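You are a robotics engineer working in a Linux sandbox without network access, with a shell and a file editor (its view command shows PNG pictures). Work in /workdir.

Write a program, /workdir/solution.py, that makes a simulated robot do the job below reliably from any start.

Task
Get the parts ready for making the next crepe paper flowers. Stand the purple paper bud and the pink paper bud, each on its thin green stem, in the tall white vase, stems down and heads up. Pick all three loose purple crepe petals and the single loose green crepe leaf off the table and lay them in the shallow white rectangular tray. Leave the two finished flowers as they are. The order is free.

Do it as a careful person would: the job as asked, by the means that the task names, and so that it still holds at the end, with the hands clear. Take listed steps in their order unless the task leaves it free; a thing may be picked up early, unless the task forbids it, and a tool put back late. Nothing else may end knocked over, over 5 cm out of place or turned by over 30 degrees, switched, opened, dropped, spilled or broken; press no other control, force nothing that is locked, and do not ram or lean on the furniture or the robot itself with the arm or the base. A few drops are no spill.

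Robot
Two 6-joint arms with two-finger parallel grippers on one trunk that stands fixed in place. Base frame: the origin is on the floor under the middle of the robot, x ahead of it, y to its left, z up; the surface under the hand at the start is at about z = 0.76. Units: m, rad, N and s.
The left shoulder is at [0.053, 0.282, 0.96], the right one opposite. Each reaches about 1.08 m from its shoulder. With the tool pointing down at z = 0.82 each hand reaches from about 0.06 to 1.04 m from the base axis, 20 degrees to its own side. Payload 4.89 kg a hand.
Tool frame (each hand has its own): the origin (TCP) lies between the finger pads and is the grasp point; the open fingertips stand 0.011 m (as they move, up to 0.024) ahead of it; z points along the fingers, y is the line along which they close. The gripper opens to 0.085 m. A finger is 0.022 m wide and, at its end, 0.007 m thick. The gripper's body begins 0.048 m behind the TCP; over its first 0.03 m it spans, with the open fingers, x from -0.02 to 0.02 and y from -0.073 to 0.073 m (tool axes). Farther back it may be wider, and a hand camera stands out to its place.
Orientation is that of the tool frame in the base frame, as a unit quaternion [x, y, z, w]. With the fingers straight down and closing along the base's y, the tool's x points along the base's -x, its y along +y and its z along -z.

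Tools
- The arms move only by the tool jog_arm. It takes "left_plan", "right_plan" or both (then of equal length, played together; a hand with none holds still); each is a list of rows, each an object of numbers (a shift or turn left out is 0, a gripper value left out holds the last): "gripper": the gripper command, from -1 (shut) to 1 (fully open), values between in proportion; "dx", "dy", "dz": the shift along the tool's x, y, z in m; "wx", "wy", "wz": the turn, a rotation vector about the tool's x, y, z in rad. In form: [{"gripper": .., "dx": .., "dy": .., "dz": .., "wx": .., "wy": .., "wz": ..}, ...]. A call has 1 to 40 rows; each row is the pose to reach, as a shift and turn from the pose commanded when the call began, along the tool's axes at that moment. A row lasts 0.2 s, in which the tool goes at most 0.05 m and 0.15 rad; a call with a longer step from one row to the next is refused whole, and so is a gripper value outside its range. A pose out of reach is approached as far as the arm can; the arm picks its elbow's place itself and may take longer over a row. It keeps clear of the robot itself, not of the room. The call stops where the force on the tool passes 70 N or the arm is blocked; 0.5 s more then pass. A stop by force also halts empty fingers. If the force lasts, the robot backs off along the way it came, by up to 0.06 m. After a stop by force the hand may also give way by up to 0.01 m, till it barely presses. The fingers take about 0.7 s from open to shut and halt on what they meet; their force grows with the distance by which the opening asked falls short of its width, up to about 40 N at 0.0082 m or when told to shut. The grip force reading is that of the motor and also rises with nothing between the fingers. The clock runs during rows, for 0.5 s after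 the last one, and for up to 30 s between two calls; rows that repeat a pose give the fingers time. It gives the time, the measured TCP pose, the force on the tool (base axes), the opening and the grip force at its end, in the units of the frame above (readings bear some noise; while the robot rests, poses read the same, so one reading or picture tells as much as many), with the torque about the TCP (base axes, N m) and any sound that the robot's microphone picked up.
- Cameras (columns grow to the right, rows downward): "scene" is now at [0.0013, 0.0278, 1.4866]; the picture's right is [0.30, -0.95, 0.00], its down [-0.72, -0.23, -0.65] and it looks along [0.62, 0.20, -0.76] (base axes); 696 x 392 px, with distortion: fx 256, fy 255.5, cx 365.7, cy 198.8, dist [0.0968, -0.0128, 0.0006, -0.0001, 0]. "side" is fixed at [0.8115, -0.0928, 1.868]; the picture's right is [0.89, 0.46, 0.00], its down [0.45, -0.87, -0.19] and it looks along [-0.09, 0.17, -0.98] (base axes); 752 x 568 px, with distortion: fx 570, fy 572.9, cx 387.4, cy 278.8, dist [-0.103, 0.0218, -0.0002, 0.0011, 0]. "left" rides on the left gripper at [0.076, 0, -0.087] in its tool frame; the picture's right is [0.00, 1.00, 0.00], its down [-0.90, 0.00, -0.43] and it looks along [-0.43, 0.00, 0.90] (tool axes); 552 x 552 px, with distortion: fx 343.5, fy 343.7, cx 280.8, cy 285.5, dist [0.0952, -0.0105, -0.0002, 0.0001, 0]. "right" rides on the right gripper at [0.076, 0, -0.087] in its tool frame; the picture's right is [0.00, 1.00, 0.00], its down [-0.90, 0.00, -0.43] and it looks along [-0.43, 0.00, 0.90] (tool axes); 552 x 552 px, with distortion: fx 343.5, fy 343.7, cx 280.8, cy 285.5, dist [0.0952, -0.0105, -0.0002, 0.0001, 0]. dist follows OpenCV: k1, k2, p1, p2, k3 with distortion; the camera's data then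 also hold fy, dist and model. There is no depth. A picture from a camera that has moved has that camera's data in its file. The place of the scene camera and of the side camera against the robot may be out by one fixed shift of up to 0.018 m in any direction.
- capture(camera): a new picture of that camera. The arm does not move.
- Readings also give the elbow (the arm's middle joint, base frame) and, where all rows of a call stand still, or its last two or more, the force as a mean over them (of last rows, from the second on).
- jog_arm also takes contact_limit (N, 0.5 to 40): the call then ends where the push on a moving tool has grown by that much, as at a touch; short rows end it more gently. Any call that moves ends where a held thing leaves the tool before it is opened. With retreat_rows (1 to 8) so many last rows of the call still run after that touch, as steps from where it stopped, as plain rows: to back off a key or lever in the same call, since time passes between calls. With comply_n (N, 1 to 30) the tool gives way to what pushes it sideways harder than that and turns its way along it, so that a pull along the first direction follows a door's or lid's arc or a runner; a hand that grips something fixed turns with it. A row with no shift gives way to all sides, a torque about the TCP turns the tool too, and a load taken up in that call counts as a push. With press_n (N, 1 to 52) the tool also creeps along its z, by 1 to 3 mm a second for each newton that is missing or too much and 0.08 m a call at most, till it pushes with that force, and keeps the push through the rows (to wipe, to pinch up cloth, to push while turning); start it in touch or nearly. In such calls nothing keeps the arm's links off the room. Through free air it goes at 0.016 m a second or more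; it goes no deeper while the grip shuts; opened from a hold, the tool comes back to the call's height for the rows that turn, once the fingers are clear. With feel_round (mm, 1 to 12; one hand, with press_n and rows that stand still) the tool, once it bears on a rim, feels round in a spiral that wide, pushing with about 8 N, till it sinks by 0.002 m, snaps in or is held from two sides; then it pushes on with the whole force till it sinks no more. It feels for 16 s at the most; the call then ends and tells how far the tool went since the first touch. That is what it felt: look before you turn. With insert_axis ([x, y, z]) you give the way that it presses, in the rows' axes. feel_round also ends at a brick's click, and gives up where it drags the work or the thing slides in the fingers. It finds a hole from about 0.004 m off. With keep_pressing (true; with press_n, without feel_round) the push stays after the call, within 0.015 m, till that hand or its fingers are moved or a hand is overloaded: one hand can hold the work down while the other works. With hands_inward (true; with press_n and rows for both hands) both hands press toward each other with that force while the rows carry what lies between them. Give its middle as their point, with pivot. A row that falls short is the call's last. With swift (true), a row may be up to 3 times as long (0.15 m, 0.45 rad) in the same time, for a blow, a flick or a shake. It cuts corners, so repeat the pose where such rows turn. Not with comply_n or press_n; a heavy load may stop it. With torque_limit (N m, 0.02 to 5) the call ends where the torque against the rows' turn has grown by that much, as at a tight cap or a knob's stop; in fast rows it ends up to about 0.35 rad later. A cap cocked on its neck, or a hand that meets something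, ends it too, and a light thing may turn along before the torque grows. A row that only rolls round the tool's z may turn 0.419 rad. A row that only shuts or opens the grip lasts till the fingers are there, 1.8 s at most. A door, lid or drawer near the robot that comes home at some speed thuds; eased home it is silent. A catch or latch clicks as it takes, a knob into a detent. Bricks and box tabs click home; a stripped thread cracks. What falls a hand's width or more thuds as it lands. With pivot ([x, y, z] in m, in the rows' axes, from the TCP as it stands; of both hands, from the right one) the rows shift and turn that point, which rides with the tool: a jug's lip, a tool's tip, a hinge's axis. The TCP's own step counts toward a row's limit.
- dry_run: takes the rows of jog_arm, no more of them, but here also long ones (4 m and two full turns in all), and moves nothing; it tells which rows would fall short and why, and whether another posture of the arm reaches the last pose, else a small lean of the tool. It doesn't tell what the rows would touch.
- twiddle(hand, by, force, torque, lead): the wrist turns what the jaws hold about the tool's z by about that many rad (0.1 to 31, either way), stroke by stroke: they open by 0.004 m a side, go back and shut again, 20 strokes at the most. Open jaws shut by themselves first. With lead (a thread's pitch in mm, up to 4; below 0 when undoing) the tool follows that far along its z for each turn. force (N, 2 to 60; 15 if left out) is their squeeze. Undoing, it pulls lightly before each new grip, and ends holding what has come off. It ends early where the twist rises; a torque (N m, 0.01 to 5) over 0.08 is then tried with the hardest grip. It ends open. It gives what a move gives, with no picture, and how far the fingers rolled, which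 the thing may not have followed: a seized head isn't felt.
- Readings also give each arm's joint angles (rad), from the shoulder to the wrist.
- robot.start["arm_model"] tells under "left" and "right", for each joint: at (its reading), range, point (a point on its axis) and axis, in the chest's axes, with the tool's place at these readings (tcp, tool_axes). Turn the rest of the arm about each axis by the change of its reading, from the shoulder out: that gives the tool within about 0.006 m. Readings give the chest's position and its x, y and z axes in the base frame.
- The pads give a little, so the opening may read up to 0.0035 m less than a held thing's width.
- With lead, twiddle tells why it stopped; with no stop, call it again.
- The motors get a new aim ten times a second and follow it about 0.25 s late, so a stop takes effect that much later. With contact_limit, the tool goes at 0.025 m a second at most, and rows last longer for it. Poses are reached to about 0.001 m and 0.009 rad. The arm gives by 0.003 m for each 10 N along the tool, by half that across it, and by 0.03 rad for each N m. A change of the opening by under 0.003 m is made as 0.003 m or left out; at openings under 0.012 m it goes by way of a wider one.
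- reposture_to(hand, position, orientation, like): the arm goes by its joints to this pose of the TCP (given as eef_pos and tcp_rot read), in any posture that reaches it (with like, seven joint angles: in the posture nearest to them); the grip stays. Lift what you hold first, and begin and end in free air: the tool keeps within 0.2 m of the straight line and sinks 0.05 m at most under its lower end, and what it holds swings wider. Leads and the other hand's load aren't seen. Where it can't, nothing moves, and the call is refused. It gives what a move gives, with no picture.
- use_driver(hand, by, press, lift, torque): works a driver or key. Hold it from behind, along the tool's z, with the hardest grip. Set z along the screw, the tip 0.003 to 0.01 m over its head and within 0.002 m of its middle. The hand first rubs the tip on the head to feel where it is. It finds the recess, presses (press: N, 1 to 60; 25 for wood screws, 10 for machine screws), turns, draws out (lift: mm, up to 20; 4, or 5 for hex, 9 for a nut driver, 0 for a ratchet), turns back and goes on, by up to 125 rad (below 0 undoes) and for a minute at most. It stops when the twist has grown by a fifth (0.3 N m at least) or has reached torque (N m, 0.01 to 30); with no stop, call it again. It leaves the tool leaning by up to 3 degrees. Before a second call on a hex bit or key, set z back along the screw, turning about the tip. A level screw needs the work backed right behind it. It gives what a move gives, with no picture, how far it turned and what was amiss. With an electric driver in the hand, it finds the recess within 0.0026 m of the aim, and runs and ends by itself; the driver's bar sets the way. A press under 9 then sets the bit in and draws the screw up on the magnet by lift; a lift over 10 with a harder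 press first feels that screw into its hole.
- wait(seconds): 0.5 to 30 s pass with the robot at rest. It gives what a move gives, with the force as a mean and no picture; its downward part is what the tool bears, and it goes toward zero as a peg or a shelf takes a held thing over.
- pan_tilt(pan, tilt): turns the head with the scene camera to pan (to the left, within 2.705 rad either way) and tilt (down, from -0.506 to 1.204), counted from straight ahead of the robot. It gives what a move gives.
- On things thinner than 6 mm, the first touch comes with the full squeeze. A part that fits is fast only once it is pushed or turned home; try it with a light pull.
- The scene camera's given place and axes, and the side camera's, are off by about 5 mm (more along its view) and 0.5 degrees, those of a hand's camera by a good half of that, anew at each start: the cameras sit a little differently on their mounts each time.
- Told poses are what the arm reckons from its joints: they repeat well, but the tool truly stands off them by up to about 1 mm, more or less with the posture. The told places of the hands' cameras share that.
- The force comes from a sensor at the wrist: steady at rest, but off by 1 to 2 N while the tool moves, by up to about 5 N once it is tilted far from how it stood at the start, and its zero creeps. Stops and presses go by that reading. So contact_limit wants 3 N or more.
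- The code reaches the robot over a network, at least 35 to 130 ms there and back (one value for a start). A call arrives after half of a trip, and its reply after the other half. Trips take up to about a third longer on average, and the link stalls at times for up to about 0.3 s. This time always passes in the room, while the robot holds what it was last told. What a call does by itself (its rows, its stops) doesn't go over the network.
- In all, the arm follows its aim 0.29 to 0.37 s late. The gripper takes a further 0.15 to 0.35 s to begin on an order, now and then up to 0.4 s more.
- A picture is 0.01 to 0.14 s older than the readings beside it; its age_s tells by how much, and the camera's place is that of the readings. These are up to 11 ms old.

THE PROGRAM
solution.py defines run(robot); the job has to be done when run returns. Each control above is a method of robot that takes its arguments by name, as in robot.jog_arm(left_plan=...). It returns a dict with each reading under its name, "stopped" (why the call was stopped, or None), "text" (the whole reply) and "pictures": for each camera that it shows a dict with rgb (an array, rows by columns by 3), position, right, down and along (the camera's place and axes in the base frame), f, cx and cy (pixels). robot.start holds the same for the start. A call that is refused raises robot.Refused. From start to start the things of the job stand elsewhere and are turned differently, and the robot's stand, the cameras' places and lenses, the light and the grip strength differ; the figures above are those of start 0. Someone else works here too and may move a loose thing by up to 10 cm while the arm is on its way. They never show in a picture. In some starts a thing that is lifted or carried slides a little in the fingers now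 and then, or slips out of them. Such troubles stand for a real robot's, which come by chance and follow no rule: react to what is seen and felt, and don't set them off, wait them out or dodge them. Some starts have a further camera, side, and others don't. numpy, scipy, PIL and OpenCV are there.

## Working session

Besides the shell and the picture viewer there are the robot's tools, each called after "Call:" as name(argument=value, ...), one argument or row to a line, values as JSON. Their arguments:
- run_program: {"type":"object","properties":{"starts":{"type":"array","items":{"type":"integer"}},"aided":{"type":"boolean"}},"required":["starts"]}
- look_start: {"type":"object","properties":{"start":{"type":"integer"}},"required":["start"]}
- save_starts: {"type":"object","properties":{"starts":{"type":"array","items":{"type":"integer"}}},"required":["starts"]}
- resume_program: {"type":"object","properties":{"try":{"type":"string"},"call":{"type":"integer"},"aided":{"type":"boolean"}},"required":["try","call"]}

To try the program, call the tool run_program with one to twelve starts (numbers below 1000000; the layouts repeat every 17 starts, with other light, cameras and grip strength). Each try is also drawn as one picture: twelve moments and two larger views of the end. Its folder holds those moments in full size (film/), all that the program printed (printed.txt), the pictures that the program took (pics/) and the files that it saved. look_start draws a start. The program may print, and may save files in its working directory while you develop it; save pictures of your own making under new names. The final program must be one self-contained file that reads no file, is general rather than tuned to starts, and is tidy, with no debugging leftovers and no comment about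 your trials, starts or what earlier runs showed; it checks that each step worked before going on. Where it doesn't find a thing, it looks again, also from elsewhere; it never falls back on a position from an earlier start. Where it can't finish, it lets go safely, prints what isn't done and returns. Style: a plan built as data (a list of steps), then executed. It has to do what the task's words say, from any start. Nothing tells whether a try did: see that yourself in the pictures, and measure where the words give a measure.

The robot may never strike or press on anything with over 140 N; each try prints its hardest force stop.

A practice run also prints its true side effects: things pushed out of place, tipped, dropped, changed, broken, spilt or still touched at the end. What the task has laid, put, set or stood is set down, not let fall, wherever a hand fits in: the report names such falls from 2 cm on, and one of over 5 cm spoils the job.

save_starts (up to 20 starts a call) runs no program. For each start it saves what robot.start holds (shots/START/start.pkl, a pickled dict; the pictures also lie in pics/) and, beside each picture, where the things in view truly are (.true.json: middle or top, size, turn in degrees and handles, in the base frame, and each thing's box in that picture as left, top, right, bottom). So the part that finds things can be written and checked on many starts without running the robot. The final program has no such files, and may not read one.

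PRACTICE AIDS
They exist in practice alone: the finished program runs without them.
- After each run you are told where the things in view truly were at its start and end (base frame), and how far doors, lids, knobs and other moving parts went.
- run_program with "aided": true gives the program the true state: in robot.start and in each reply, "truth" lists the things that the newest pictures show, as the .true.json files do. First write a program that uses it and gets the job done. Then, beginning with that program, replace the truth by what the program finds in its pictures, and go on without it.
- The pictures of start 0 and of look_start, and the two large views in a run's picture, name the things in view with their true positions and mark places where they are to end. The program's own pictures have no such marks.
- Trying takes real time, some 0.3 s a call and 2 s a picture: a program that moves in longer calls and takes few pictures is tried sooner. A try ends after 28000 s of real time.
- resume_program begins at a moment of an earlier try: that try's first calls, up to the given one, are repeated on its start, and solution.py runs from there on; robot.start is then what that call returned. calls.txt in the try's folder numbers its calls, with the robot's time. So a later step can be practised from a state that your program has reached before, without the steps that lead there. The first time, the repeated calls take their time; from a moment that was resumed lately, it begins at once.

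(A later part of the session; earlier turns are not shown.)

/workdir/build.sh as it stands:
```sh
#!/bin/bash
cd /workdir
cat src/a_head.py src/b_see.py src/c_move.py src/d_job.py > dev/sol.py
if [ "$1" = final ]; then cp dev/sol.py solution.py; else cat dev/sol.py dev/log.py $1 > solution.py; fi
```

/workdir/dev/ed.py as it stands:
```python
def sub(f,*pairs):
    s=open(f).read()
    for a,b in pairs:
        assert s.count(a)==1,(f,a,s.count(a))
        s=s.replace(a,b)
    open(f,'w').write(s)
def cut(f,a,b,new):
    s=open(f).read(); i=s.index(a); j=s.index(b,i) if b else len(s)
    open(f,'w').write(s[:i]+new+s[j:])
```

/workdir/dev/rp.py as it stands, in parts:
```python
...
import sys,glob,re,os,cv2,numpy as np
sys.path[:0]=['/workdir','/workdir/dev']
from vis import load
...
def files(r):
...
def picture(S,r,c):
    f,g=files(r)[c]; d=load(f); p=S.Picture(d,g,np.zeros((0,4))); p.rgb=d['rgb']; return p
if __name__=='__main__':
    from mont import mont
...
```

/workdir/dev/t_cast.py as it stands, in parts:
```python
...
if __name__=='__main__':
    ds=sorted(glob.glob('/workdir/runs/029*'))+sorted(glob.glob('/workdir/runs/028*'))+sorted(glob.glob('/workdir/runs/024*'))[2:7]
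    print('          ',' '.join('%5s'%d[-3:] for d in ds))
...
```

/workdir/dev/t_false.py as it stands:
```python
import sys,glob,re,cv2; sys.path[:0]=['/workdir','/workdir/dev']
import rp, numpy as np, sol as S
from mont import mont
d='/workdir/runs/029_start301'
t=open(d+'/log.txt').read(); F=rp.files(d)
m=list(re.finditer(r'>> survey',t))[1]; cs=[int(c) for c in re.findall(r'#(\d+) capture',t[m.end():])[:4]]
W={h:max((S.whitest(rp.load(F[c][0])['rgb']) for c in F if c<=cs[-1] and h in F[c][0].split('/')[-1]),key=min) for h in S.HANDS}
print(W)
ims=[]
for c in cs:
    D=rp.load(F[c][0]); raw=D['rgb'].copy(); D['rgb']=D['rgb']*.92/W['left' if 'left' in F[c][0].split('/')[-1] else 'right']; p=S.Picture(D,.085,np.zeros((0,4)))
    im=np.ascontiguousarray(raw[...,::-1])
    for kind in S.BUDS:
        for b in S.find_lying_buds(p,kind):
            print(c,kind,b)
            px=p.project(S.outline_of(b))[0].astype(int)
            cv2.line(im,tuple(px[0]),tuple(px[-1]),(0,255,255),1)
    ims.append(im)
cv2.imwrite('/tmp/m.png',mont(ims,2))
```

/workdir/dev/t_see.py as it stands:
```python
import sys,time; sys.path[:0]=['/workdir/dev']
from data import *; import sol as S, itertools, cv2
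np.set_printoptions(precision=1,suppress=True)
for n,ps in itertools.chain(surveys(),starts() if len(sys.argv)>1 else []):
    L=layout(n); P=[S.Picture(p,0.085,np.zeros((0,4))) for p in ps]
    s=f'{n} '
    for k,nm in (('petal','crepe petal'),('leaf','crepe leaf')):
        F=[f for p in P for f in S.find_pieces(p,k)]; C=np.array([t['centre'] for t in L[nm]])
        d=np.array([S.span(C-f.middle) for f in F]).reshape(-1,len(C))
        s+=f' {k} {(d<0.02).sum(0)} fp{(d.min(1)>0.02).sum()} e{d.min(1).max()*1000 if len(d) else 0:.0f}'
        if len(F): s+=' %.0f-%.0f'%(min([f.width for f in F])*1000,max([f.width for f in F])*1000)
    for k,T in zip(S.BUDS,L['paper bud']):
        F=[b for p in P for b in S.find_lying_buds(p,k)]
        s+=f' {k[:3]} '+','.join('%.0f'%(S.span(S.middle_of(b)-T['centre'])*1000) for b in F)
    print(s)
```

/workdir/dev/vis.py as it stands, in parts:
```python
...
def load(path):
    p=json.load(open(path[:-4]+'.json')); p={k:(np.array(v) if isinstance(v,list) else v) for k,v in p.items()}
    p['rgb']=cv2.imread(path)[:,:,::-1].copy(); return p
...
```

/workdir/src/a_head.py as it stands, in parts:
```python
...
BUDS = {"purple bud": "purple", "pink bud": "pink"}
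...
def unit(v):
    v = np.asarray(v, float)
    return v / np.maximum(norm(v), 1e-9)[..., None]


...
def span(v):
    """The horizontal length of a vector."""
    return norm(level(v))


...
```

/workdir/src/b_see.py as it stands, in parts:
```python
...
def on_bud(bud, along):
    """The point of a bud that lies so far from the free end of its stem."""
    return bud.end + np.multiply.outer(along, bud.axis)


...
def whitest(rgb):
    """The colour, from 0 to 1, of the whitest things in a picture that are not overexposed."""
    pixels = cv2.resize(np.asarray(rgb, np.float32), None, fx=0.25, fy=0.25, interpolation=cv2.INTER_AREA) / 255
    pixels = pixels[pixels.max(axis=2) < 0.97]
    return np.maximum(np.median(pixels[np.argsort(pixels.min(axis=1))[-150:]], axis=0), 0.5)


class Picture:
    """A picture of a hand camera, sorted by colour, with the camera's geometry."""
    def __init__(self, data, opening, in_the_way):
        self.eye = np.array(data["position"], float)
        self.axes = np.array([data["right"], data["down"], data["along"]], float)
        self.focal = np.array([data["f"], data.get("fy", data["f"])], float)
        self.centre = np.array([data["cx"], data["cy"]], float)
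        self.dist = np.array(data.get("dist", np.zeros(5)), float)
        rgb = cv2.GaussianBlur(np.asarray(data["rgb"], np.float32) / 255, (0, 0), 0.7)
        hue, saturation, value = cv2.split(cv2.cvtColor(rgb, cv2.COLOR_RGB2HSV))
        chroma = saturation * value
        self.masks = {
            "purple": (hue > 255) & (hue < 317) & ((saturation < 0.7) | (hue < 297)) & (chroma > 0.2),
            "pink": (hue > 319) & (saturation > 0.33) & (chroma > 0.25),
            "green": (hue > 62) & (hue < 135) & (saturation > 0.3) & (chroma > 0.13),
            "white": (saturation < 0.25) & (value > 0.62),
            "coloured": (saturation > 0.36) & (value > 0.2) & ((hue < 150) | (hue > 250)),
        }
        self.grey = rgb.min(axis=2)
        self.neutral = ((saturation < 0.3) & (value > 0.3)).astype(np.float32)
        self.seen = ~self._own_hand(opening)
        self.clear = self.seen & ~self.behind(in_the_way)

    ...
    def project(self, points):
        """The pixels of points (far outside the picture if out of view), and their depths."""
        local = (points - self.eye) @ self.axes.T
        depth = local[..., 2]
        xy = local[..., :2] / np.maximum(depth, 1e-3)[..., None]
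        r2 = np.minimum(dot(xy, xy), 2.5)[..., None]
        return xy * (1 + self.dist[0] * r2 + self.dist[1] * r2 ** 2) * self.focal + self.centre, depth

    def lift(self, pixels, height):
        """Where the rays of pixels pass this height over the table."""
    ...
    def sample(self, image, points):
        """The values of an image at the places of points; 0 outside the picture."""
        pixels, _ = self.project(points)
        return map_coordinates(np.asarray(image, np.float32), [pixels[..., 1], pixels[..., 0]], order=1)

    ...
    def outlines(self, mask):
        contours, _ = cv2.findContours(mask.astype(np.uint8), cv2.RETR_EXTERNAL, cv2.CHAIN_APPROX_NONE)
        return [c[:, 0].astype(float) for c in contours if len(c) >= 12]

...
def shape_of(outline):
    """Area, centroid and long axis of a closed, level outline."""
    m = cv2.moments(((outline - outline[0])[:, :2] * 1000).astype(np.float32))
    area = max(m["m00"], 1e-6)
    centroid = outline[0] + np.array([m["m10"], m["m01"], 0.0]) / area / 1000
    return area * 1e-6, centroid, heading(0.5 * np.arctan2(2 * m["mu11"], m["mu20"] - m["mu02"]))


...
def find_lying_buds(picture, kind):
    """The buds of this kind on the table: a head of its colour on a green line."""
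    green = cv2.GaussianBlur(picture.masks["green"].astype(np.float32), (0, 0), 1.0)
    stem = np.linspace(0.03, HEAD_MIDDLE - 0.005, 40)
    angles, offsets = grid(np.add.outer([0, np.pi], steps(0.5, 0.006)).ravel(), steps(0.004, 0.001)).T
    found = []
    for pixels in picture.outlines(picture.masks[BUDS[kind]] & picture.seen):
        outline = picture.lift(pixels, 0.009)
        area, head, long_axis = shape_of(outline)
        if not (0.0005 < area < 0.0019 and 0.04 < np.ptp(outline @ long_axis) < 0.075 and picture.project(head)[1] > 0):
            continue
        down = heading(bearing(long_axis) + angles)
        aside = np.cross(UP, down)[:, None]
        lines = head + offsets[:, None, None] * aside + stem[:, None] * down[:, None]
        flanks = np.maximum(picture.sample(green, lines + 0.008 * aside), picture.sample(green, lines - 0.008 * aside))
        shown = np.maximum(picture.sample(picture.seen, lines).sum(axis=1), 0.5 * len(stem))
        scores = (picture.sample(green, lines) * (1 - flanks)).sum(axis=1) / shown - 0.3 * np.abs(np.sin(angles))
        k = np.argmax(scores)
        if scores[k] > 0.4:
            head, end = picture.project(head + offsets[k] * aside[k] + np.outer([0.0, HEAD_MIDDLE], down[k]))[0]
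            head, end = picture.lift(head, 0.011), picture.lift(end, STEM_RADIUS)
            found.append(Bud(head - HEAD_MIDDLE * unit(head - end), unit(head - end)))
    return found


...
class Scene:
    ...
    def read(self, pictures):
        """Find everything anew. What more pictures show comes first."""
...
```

View /tmp/m.png

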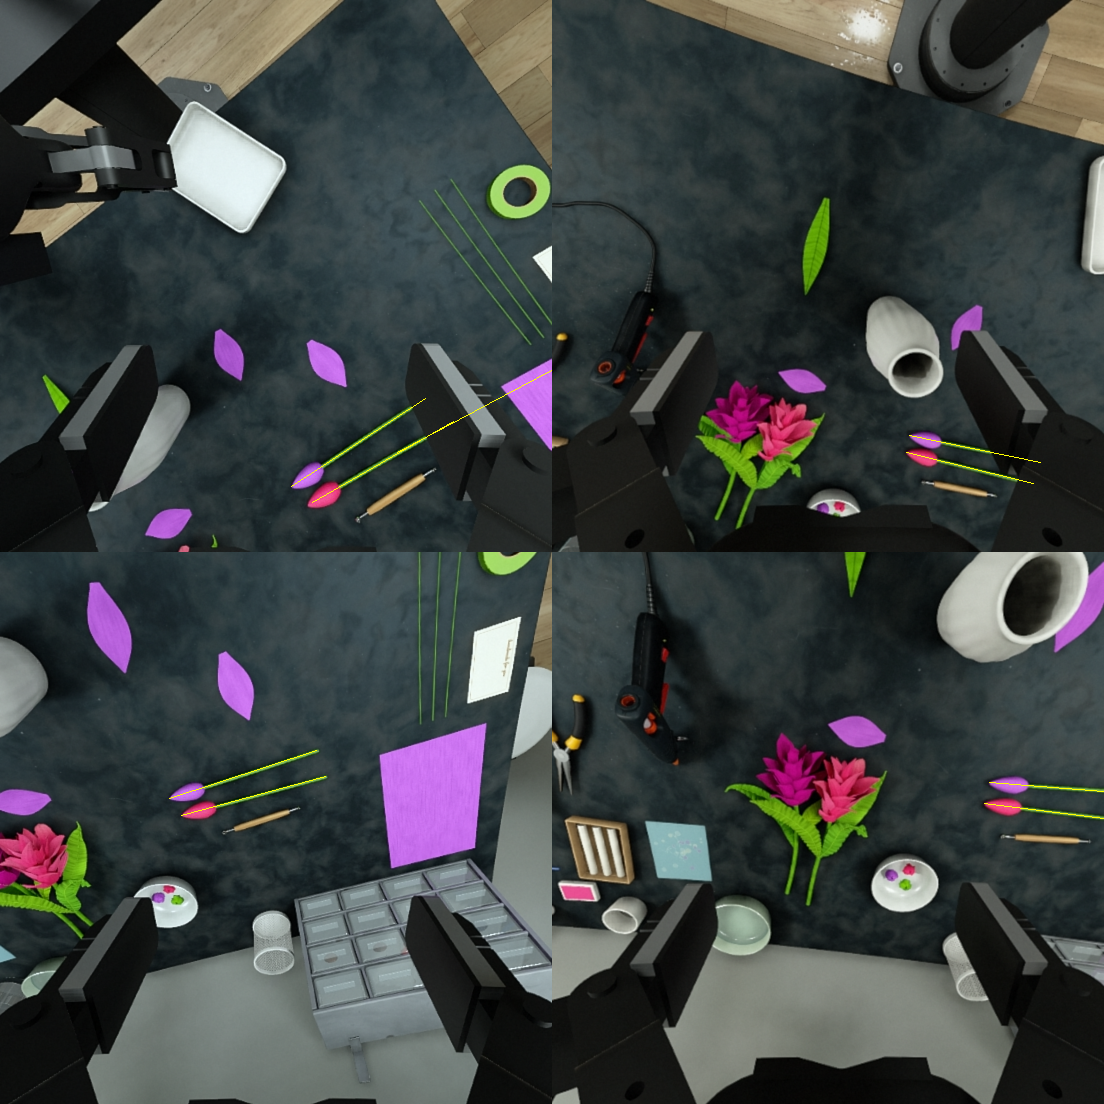

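```bash
cd /workdir && cat > dev/t_halo.py <<'E'
import sys,glob,re,cv2; sys.path[:0]=['/workdir','/workdir/dev']
import rp, numpy as np, sol as S
from multiprocessing import Pool
def one(d):
    out=[]
    F=rp.files(d); W={}
    for c,(f,g) in sorted(F.items()):
        h='left' if 'left' in f.split('/')[-1] else 'right'
        D=rp.load(f); w=S.whitest(D['rgb']); W[h]=max(W.get(h,w),w,key=min)
        if g<0.08 or D['along'][2]>-0.6: continue
        D['rgb']=D['rgb']*.92/W[h]; p=S.Picture(D,g,np.zeros((0,4)))
        for kind in S.BUDS:
            for b in S.find_lying_buds(p,kind):
                head=S.on_bud(b,S.HEAD_MIDDLE)
                best=None
                for px in p.outlines(p.masks[S.BUDS[kind]]&p.seen):
                    o=p.lift(px,0.009); a,cn,ax=S.shape_of(o)
                    if best is None or S.span(cn-head)<best[0]:
                        best=(S.span(cn-head),p.sample(p.seen,o+0.004*S.unit(o-cn)).mean(),a,np.ptp(o@ax),np.ptp(o@np.cross(S.UP,ax)))
                out.append((d[-12:],c,kind,round(D['position'][2]-.76,2),*[round(float(x),4) for x in best[1:]],np.round(head[:2],2).tolist()))
    return out
if __name__=='__main__':
    ds=sorted(glob.glob('/workdir/runs/029*'))+sorted(glob.glob('/workdir/runs/028*'))+sorted(glob.glob('/workdir/runs/024*'))
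    with Pool(2) as pool: R=sum(pool.map(one,ds),[])
    print(len(R))
    A=np.array([r[4:8] for r in R])
    print(np.percentile(A[A[:,0]>.97],[0,1,5,50,95,99,100],axis=0))
    for r in R:
        if r[4]<0.97 or r[7]>0.036 or r[7]<0.02: print(r)
E
time python dev/t_halo.py
```

```text
963
[[9.7190e-01 7.0000e-04 4.3700e-02 2.3400e-02]
 [1.0000e+00 9.0000e-04 4.5160e-02 2.3980e-02]
 [1.0000e+00 1.0000e-03 5.5625e-02 2.5300e-02]
 [1.0000e+00 1.2000e-03 5.7900e-02 2.8700e-02]
 [1.0000e+00 1.4000e-03 6.0100e-02 3.4300e-02]
 [1.0000e+00 1.5000e-03 6.1655e-02 3.6400e-02]
 [1.0000e+00 1.6000e-03 6.3200e-02 3.8800e-02]]
('029_start300', 20, 'purple bud', np.float64(0.38), 0.477, 0.001, 0.0496, 0.0309, [0.89, -0.07])
('029_start300', 53, 'purple bud', np.float64(0.44), 0.7283, 0.0011, 0.0466, 0.0339, [0.88, -0.06])
('029_start300', 75, 'purple bud', np.float64(0.44), 0.7085, 0.001, 0.05, 0.0328, [0.88, -0.07])
('029_start300', 110, 'purple bud', np.float64(0.44), 0.6966, 0.001, 0.0436, 0.0361, [0.88, -0.06])
('029_start300', 112, 'purple bud', np.float64(0.38), 0.5263, 0.0005, 0.0481, 0.0217, [0.92, 0.25])
('029_start300', 112, 'purple bud', np.float64(0.38), 0.7709, 0.0011, 0.0501, 0.0302, [0.89, -0.06])
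('029_start300', 133, 'purple bud', np.float64(0.44), 0.7283, 0.0011, 0.0469, 0.0341, [0.88, -0.06])
('029_start301', 22, 'purple bud', np.float64(0.53), 0.3751, 0.0011, 0.0699, 0.0342, [0.92, 0.34])
('029_start301', 22, 'pink bud', np.float64(0.53), 0.5771, 0.0007, 0.0468, 0.0237, [0.93, 0.0])
('029_start301', 60, 'purple bud', np.float64(0.38), 0.9042, 0.0011, 0.0558, 0.0274, [0.89, -0.01])
('029_start301', 79, 'purple bud', np.float64(0.44), 0.5917, 0.0008, 0.0446, 0.0305, [0.89, -0.0])
('029_start301', 82, 'purple bud', np.float64(0.38), 0.514, 0.0006, 0.0492, 0.0233, [0.91, 0.29])
('029_start301', 82, 'purple bud', np.float64(0.38), 0.6689, 0.0007, 0.0405, 0.0302, [0.88, -0.01])
('029_start302', 58, 'pink bud', np.float64(0.44), 0.783, 0.0013, 0.0545, 0.0332, [0.82, -0.06])
('029_start302', 68, 'pink bud', np.float64(0.38), 0.9068, 0.0012, 0.0592, 0.0289, [0.83, -0.06])
('029_start302', 88, 'pink bud', np.float64(0.44), 0.7944, 0.0013, 0.0557, 0.0335, [0.82, -0.06])
('029_start302', 135, 'pink bud', np.float64(0.44), 0.7549, 0.0012, 0.052, 0.0331, [0.82, -0.06])
('029_start302', 138, 'purple bud', np.float64(0.39), 0.5423, 0.0011, 0.0682, 0.0313, [0.83, 0.26])
('029_start302', 160, 'pink bud', np.float64(0.54), 1.0, 0.0016, 0.0565, 0.0388, [0.83, -0.06])
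('029_start302', 163, 'pink bud', np.float64(0.54), 1.0, 0.0015, 0.0564, 0.0363, [0.83, -0.06])
('029_start302', 169, 'pink bud', np.float64(0.54), 1.0, 0.0015, 0.0563, 0.0368, [0.83, -0.06])
('029_start303', 58, 'pink bud', np.float64(0.44), 1.0, 0.0015, 0.0593, 0.0371, [0.93, -0.01])
('029_start303', 62, 'purple bud', np.float64(0.38), 0.9592, 0.0011, 0.0575, 0.0274, [0.89, -0.01])
('029_start303', 142, 'pink bud', np.float64(0.44), 1.0, 0.0015, 0.0581, 0.0364, [0.93, -0.01])
('029_start304', 11, 'purple bud', np.float64(0.38), 0.309, 0.0005, 0.0423, 0.0229, [0.92, 0.28])
('029_start304', 112, 'purple bud', np.float64(0.38), 0.4963, 0.0007, 0.0541, 0.025, [0.92, 0.25])
('029_start304', 136, 'purple bud', np.float64(0.39), 0.5564, 0.0005, 0.0471, 0.0224, [0.93, 0.25])
('029_start305', 155, 'purple bud', np.float64(0.38), 0.4815, 0.0005, 0.0473, 0.0232, [0.92, 0.25])
('029_start305', 155, 'purple bud', np.float64(0.38), 0.8041, 0.0011, 0.0499, 0.0293, [0.89, -0.06])
('029_start306', 89, 'purple bud', np.float64(0.38), 0.9085, 0.0011, 0.0576, 0.0278, [0.94, 0.03])
('029_start306', 89, 'pink bud', np.float64(0.38), 0.8516, 0.0012, 0.0518, 0.0294, [0.97, 0.04])
('029_start306', 124, 'pink bud', np.float64(0.55), 0.8095, 0.0014, 0.0593, 0.0357, [0.97, 0.03])
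('029_start306', 131, 'pink bud', np.float64(0.38), 0.5694, 0.0008, 0.0582, 0.0186, [0.97, 0.04])
('029_start307', 20, 'pink bud', np.float64(0.38), 0.4662, 0.001, 0.0483, 0.035, [0.92, -0.1])
('029_start307', 53, 'purple bud', np.float64(0.44), 0.7333, 0.001, 0.0432, 0.0307, [0.88, -0.1])
('029_start307', 78, 'pink bud', np.float64(0.38), 0.823, 0.0011, 0.0485, 0.0305, [0.92, -0.11])
('029_start307', 99, 'purple bud', np.float64(0.44), 0.7333, 0.0009, 0.0431, 0.031, [0.88, -0.1])
('029_start307', 134, 'purple bud', np.float64(0.44), 0.7283, 0.001, 0.044, 0.031, [0.88, -0.1])
('029_start308', 112, 'purple bud', np.float64(0.38), 0.4739, 0.0014, 0.0658, 0.0375, [0.91, 0.25])
('029_start308', 112, 'purple bud', np.float64(0.38), 0.7387, 0.001, 0.0446, 0.0304, [0.88, -0.06])
('028_start171', 20, 'purple bud', np.float64(0.38), 0.7803, 0.0014, 0.0581, 0.0329, [0.89, -0.12])
('028_start171', 20, 'pink bud', np.float64(0.38), 0.4299, 0.0006, 0.0402, 0.024, [0.93, -0.1])
('028_start171', 111, 'purple bud', np.float64(0.38), 0.9278, 0.0012, 0.0577, 0.03, [0.89, -0.12])
('028_start171', 111, 'pink bud', np.float64(0.38), 0.8011, 0.0012, 0.0485, 0.0323, [0.93, -0.11])
('028_start174', 20, 'purple bud', np.float64(0.38), 0.4616, 0.0014, 0.0579, 0.0352, [0.84, 0.03])
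('028_start174', 60, 'purple bud', np.float64(0.38), 0.9207, 0.0013, 0.0572, 0.0327, [0.84, 0.04])
('028_start174', 60, 'pink bud', np.float64(0.38), 0.8633, 0.0015, 0.056, 0.035, [0.88, 0.04])
('028_start174', 81, 'purple bud', np.float64(0.44), 0.6588, 0.001, 0.0446, 0.0349, [0.84, 0.04])
('028_start174', 138, 'purple bud', np.float64(0.44), 0.6588, 0.0009, 0.0444, 0.0341, [0.84, 0.04])
('028_start174', 141, 'purple bud', np.float64(0.38), 0.6403, 0.0006, 0.0445, 0.0223, [0.84, 0.02])
('028_start178', 188, 'pink bud', np.float64(0.48), 0.7619, 0.0009, 0.0452, 0.0283, [0.87, 0.05])
('028_start180', 11, 'pink bud', np.float64(0.38), 0.6771, 0.0012, 0.0574, 0.0335, [0.88, 0.04])
('028_start180', 52, 'pink bud', np.float64(0.44), 1.0, 0.0015, 0.058, 0.0364, [0.87, 0.04])
('028_start180', 206, 'pink bud', np.float64(0.48), 0.7308, 0.0008, 0.0416, 0.0302, [0.87, 0.05])
('028_start181', 20, 'purple bud', np.float64(0.38), 0.6577, 0.0008, 0.0453, 0.029, [0.88, -0.07])
('028_start181', 53, 'purple bud', np.float64(0.44), 0.6786, 0.0009, 0.0423, 0.0353, [0.88, -0.06])
('028_start181', 75, 'purple bud', np.float64(0.44), 0.7132, 0.0009, 0.0471, 0.0319, [0.88, -0.07])
('028_start181', 107, 'purple bud', np.float64(0.44), 0.7356, 0.0012, 0.0542, 0.0344, [0.88, -0.06])
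('028_start181', 141, 'purple bud', np.float64(0.44), 0.6824, 0.0009, 0.0432, 0.0347, [0.88, -0.06])
('028_start181', 143, 'purple bud', np.float64(0.38), 0.4731, 0.0015, 0.065, 0.0375, [0.91, 0.25])
('028_start181', 143, 'purple bud', np.float64(0.38), 0.7509, 0.001, 0.0471, 0.0295, [0.88, -0.06])
('028_start181', 164, 'purple bud', np.float64(0.44), 0.7045, 0.001, 0.0443, 0.0331, [0.88, -0.06])
('028_start181', 167, 'purple bud', np.float64(0.39), 0.558, 0.0006, 0.0487, 0.023, [0.93, 0.25])
('028_start181', 183, 'purple bud', np.float64(0.55), 0.948, 0.0011, 0.0546, 0.0281, [0.75, -0.08])
('028_start183', 50, 'pink bud', np.float64(0.44), 0.7113, 0.0011, 0.0481, 0.0324, [0.82, -0.06])
('028_start183', 80, 'pink bud', np.float64(0.44), 0.7475, 0.0012, 0.0504, 0.032, [0.82, -0.06])
('028_start183', 130, 'pink bud', np.float64(0.44), 0.7273, 0.0012, 0.0495, 0.0322, [0.82, -0.06])
('028_start183', 154, 'purple bud', np.float64(0.39), 0.5628, 0.0009, 0.0635, 0.0276, [0.83, 0.26])
('028_start183', 177, 'pink bud', np.float64(0.54), 1.0, 0.0015, 0.056, 0.0364, [0.82, -0.07])
('028_start183', 180, 'pink bud', np.float64(0.54), 1.0, 0.0015, 0.0554, 0.0368, [0.82, -0.06])
('028_start184', 84, 'purple bud', np.float64(0.38), 0.9355, 0.0011, 0.0557, 0.0267, [0.89, -0.01])
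('028_start184', 108, 'purple bud', np.float64(0.38), 0.5114, 0.0006, 0.0493, 0.0234, [0.92, 0.3])
('028_start184', 166, 'purple bud', np.float64(0.39), 0.5504, 0.0005, 0.0463, 0.0225, [0.93, 0.3])
('028_start185', 11, 'purple bud', np.float64(0.38), 0.312, 0.0008, 0.0529, 0.0288, [0.91, 0.29])
('028_start185', 108, 'purple bud', np.float64(0.38), 0.5148, 0.0006, 0.0526, 0.0236, [0.92, 0.25])
('028_start185', 132, 'purple bud', np.float64(0.38), 0.5435, 0.0006, 0.0501, 0.0252, [0.93, 0.25])
('028_start185', 164, 'pink bud', np.float64(0.22), 0.9201, 0.0011, 0.0576, 0.0261, [0.93, -0.06])
('024_start177', 4, 'pink bud', np.float64(0.55), 0.7577, 0.0013, 0.0582, 0.0331, [0.97, 0.04])
('024_start177', 11, 'purple bud', np.float64(0.38), 0.6489, 0.0009, 0.0445, 0.0349, [0.94, 0.04])
('024_start177', 25, 'pink bud', np.float64(0.55), 0.7405, 0.0013, 0.0575, 0.0331, [0.97, 0.04])
('024_start177', 54, 'purple bud', np.float64(0.44), 0.7725, 0.001, 0.0442, 0.0321, [0.93, 0.03])
('024_start177', 54, 'pink bud', np.float64(0.44), 0.5587, 0.0005, 0.044, 0.0199, [0.97, 0.03])
('024_start177', 57, 'purple bud', np.float64(0.38), 0.96, 0.0012, 0.0591, 0.028, [0.94, 0.03])
('024_start177', 57, 'pink bud', np.float64(0.38), 0.8447, 0.0012, 0.052, 0.0295, [0.98, 0.04])
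('024_start177', 164, 'pink bud', np.float64(0.55), 1.0, 0.0015, 0.0597, 0.0363, [0.98, 0.04])
('024_start177', 166, 'pink bud', np.float64(0.55), 0.8005, 0.0013, 0.0584, 0.0333, [0.97, 0.04])
('024_start177', 173, 'purple bud', np.float64(0.38), 0.76, 0.0013, 0.0563, 0.0329, [0.93, 0.03])
('024_start194', 4, 'pink bud', np.float64(0.55), 0.8467, 0.0014, 0.0578, 0.035, [0.97, 0.04])
('024_start194', 11, 'purple bud', np.float64(0.38), 0.6701, 0.001, 0.0444, 0.0357, [0.93, 0.04])
('024_start194', 25, 'pink bud', np.float64(0.55), 0.9634, 0.0015, 0.059, 0.0354, [0.97, 0.04])
('024_start194', 54, 'purple bud', np.float64(0.44), 0.8246, 0.0013, 0.052, 0.0338, [0.93, 0.03])
('024_start194', 54, 'pink bud', np.float64(0.44), 0.5886, 0.0008, 0.0504, 0.0241, [0.97, 0.03])
('024_start194', 58, 'purple bud', np.float64(0.38), 0.9582, 0.0011, 0.0571, 0.0272, [0.94, 0.04])
('024_start194', 58, 'pink bud', np.float64(0.38), 0.8496, 0.0012, 0.0512, 0.0294, [0.97, 0.04])
('024_start194', 139, 'purple bud', np.float64(0.44), 0.7966, 0.0012, 0.0484, 0.0335, [0.93, 0.03])
('024_start194', 139, 'pink bud', np.float64(0.44), 0.5695, 0.0007, 0.0475, 0.0224, [0.97, 0.03])
('024_start200', 51, 'purple bud', np.float64(0.44), 0.9636, 0.0012, 0.058, 0.0297, [0.79, -0.07])
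('024_start200', 51, 'pink bud', np.float64(0.44), 0.7188, 0.0011, 0.0481, 0.0322, [0.83, -0.06])
('024_start200', 106, 'pink bud', np.float64(0.44), 0.72, 0.0011, 0.0497, 0.0323, [0.83, -0.06])
('024_start200', 129, 'pink bud', np.float64(0.44), 0.73, 0.0012, 0.0497, 0.0323, [0.83, -0.06])
('024_start200', 132, 'purple bud', np.float64(0.39), 0.5571, 0.0012, 0.0731, 0.0322, [0.83, 0.26])
('024_start200', 155, 'pink bud', np.float64(0.54), 1.0, 0.0015, 0.0559, 0.0369, [0.83, -0.06])
('024_start200', 158, 'pink bud', np.float64(0.54), 1.0, 0.0014, 0.0557, 0.0364, [0.82, -0.06])
('024_start200', 164, 'pink bud', np.float64(0.54), 1.0, 0.0015, 0.0557, 0.0369, [0.83, -0.06])
('024_start201', 54, 'purple bud', np.float64(0.38), 0.915, 0.0011, 0.0569, 0.0274, [0.89, -0.02])
('024_start202', 133, 'purple bud', np.float64(0.39), 0.5563, 0.0006, 0.05, 0.0238, [0.93, 0.25])
('024_start203', 78, 'purple bud', np.float64(0.38), 0.7695, 0.0011, 0.0496, 0.0298, [0.89, -0.06])
('024_start203', 151, 'purple bud', np.float64(0.38), 0.7555, 0.0012, 0.0536, 0.0329, [0.89, -0.07])
('024_start203', 151, 'pink bud', np.float64(0.38), 0.6888, 0.0008, 0.0404, 0.032, [0.93, -0.07])
('024_start203', 172, 'purple bud', np.float64(0.39), 0.5448, 0.0006, 0.048, 0.0238, [0.92, 0.25])
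('024_start204', 4, 'pink bud', np.float64(0.55), 0.7415, 0.0013, 0.0578, 0.0344, [0.98, 0.03])
('024_start204', 24, 'pink bud', np.float64(0.55), 0.7806, 0.0013, 0.058, 0.034, [0.98, 0.04])
('024_start204', 89, 'purple bud', np.float64(0.38), 0.922, 0.0011, 0.0578, 0.0272, [0.94, 0.04])
('024_start204', 89, 'pink bud', np.float64(0.38), 0.8516, 0.0012, 0.0509, 0.0295, [0.98, 0.04])
('024_start205', 11, 'purple bud', np.float64(0.38), 0.3202, 0.0005, 0.045, 0.0233, [0.91, 0.25])
('024_start205', 78, 'purple bud', np.float64(0.38), 0.9359, 0.0012, 0.0561, 0.0294, [0.89, -0.11])
('024_start205', 78, 'pink bud', np.float64(0.38), 0.8073, 0.0011, 0.0484, 0.0307, [0.92, -0.1])
('024_start206', 124, 'purple bud', np.float64(0.38), 0.4641, 0.0012, 0.0572, 0.0338, [0.91, 0.25])
('024_start206', 124, 'purple bud', np.float64(0.38), 0.7934, 0.0011, 0.0496, 0.0292, [0.88, -0.06])
('024_start206', 146, 'purple bud', np.float64(0.39), 0.5562, 0.0008, 0.0593, 0.0278, [0.92, 0.25])
('024_start211', 4, 'pink bud', np.float64(0.55), 0.7402, 0.0014, 0.06, 0.0347, [0.97, 0.04])
('024_start211', 11, 'purple bud', np.float64(0.38), 0.69, 0.001, 0.0459, 0.0363, [0.94, 0.04])
('024_start211', 25, 'pink bud', np.float64(0.55), 0.6941, 0.0013, 0.058, 0.0327, [0.97, 0.04])
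('024_start211', 54, 'purple bud', np.float64(0.44), 0.8199, 0.0014, 0.0541, 0.0342, [0.94, 0.03])
('024_start211', 54, 'pink bud', np.float64(0.44), 0.6017, 0.0007, 0.0495, 0.0216, [0.97, 0.03])
('024_start211', 58, 'purple bud', np.float64(0.38), 0.9053, 0.0012, 0.0582, 0.028, [0.94, 0.03])
('024_start211', 58, 'pink bud', np.float64(0.38), 0.7996, 0.0011, 0.0463, 0.029, [0.98, 0.04])
('024_start211', 153, 'purple bud', np.float64(0.44), 0.819, 0.0013, 0.0528, 0.0336, [0.94, 0.03])
('024_start211', 153, 'pink bud', np.float64(0.44), 0.5993, 0.0008, 0.0504, 0.0236, [0.97, 0.03])
real	0m55.711s
user	1m42.207s
sys	0m1.903s
```

```bash
cd /workdir && python - <<'E'
import sys; sys.path[:0]=['dev']
from ed import sub
sub('src/b_see.py',
('''        if not (0.0005 < area < 0.0019 and 0.04 < np.ptp(outline @ long_axis) < 0.075 and picture.project(head)[1] > 0):
            continue
''','''        in_view = picture.sample(picture.seen, outline + 0.004 * unit(outline - head)).mean()
        if not (0.0005 < area < 0.0019 and 0.04 < np.ptp(outline @ long_axis) < 0.075 and in_view > 0.7):
            continue
'''))
E
sed -n 128,140p src/b_see.py
./build.sh final && awk 'length>120{print FILENAME": "FNR}' solution.py; python -m pyflakes solution.py 2>&1 | head; python - <<'E'
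import ast,re,collections
s=open('/workdir/solution.py').read(); t=ast.parse(s)
names=set()
for n in ast.walk(t):
    if isinstance(n,(ast.FunctionDef,ast.ClassDef)): names.add(n.name)
for n in t.body:
    if isinstance(n,ast.Assign):
        for x in ast.walk(n.targets[0]):
            if isinstance(x,ast.Name): names.add(x.id)
for n in sorted(names):
    if len(re.findall(r'\b'+n+r'\b',s))<2: print('unused',n)
print(re.findall(r'(?i)\b(?:open\(|trial|earlier|debug|start \d+|truth)\b',s))
E
python dev/t_false.py | head -4; python dev/t_see.py 2>&1 | tail -8
```

```text
    """Area, centroid and long axis of a closed, level outline."""
    m = cv2.moments(((outline - outline[0])[:, :2] * 1000).astype(np.float32))
    area = max(m["m00"], 1e-6)
    centroid = outline[0] + np.array([m["m10"], m["m01"], 0.0]) / area / 1000
    return area * 1e-6, centroid, heading(0.5 * np.arctan2(2 * m["mu11"], m["mu20"] - m["mu02"]))


def find_pieces(picture, kind):
    """The petals or leaves that a picture shows whole, each with its axis from the tip to the blunt end."""
    paper, found = PAPERS[kind], []
    for pixels in picture.outlines(picture.masks[paper.colour] & picture.seen):
        outline = picture.lift(pixels, 0.002)
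        area, centroid, axis = shape_of(outline)
python3.13: No module named pyflakes
unused run
[]
{'left': array([0.8979167 , 0.95134807, 0.9553922 ], dtype=float32), 'right': array([0.9427696 , 0.953799  , 0.92083335], dtype=float32)}
22 purple bud Bud(end=array([0.88072592, 0.20194603, 0.76216716]), axis=array([ 0.03306769, -0.99861231,  0.04098765]))
24 purple bud Bud(end=array([0.87112612, 0.19630382, 0.76248301]), axis=array([ 0.03566278, -0.99858208,  0.03952198]))
24 pink bud Bud(end=array([0.91830509, 0.20148555, 0.76249722]), axis=array([-0.01162929, -0.99915363,  0.03945605]))
38  petal [2 3 2] fp0 e9 44-47 leaf [1] fp0 e5 38-38 pur 3,2 pin 3,2,3
39  petal [2 2 3] fp0 e12 45-47 leaf [1] fp0 e11 40-40 pur 5,3 pin 5,3
43  petal [2 2 2] fp0 e11 44-47 leaf [1] fp0 e6 38-38 pur 4,10,6,7 pin 10,5,7
44  petal [2 3 3] fp0 e5 45-48 leaf [1] fp0 e2 39-39 pur 4,4 pin 4,3,3
46  petal [2 3 2] fp0 e5 45-47 leaf [1] fp0 e4 39-39 pur 2,1 pin 2,2
47  petal [2 2 2] fp0 e2 44-47 leaf [1] fp0 e2 38-38 pur 0,1 pin 1,2
48  petal [2 3 3] fp0 e9 46-48 leaf [1] fp0 e6 40-40 pur 4,2 pin 2,3
49  petal [2 2 2] fp0 e5 46-48 leaf [1] fp0 e2 39-39 pur 1 pin 5,3
```

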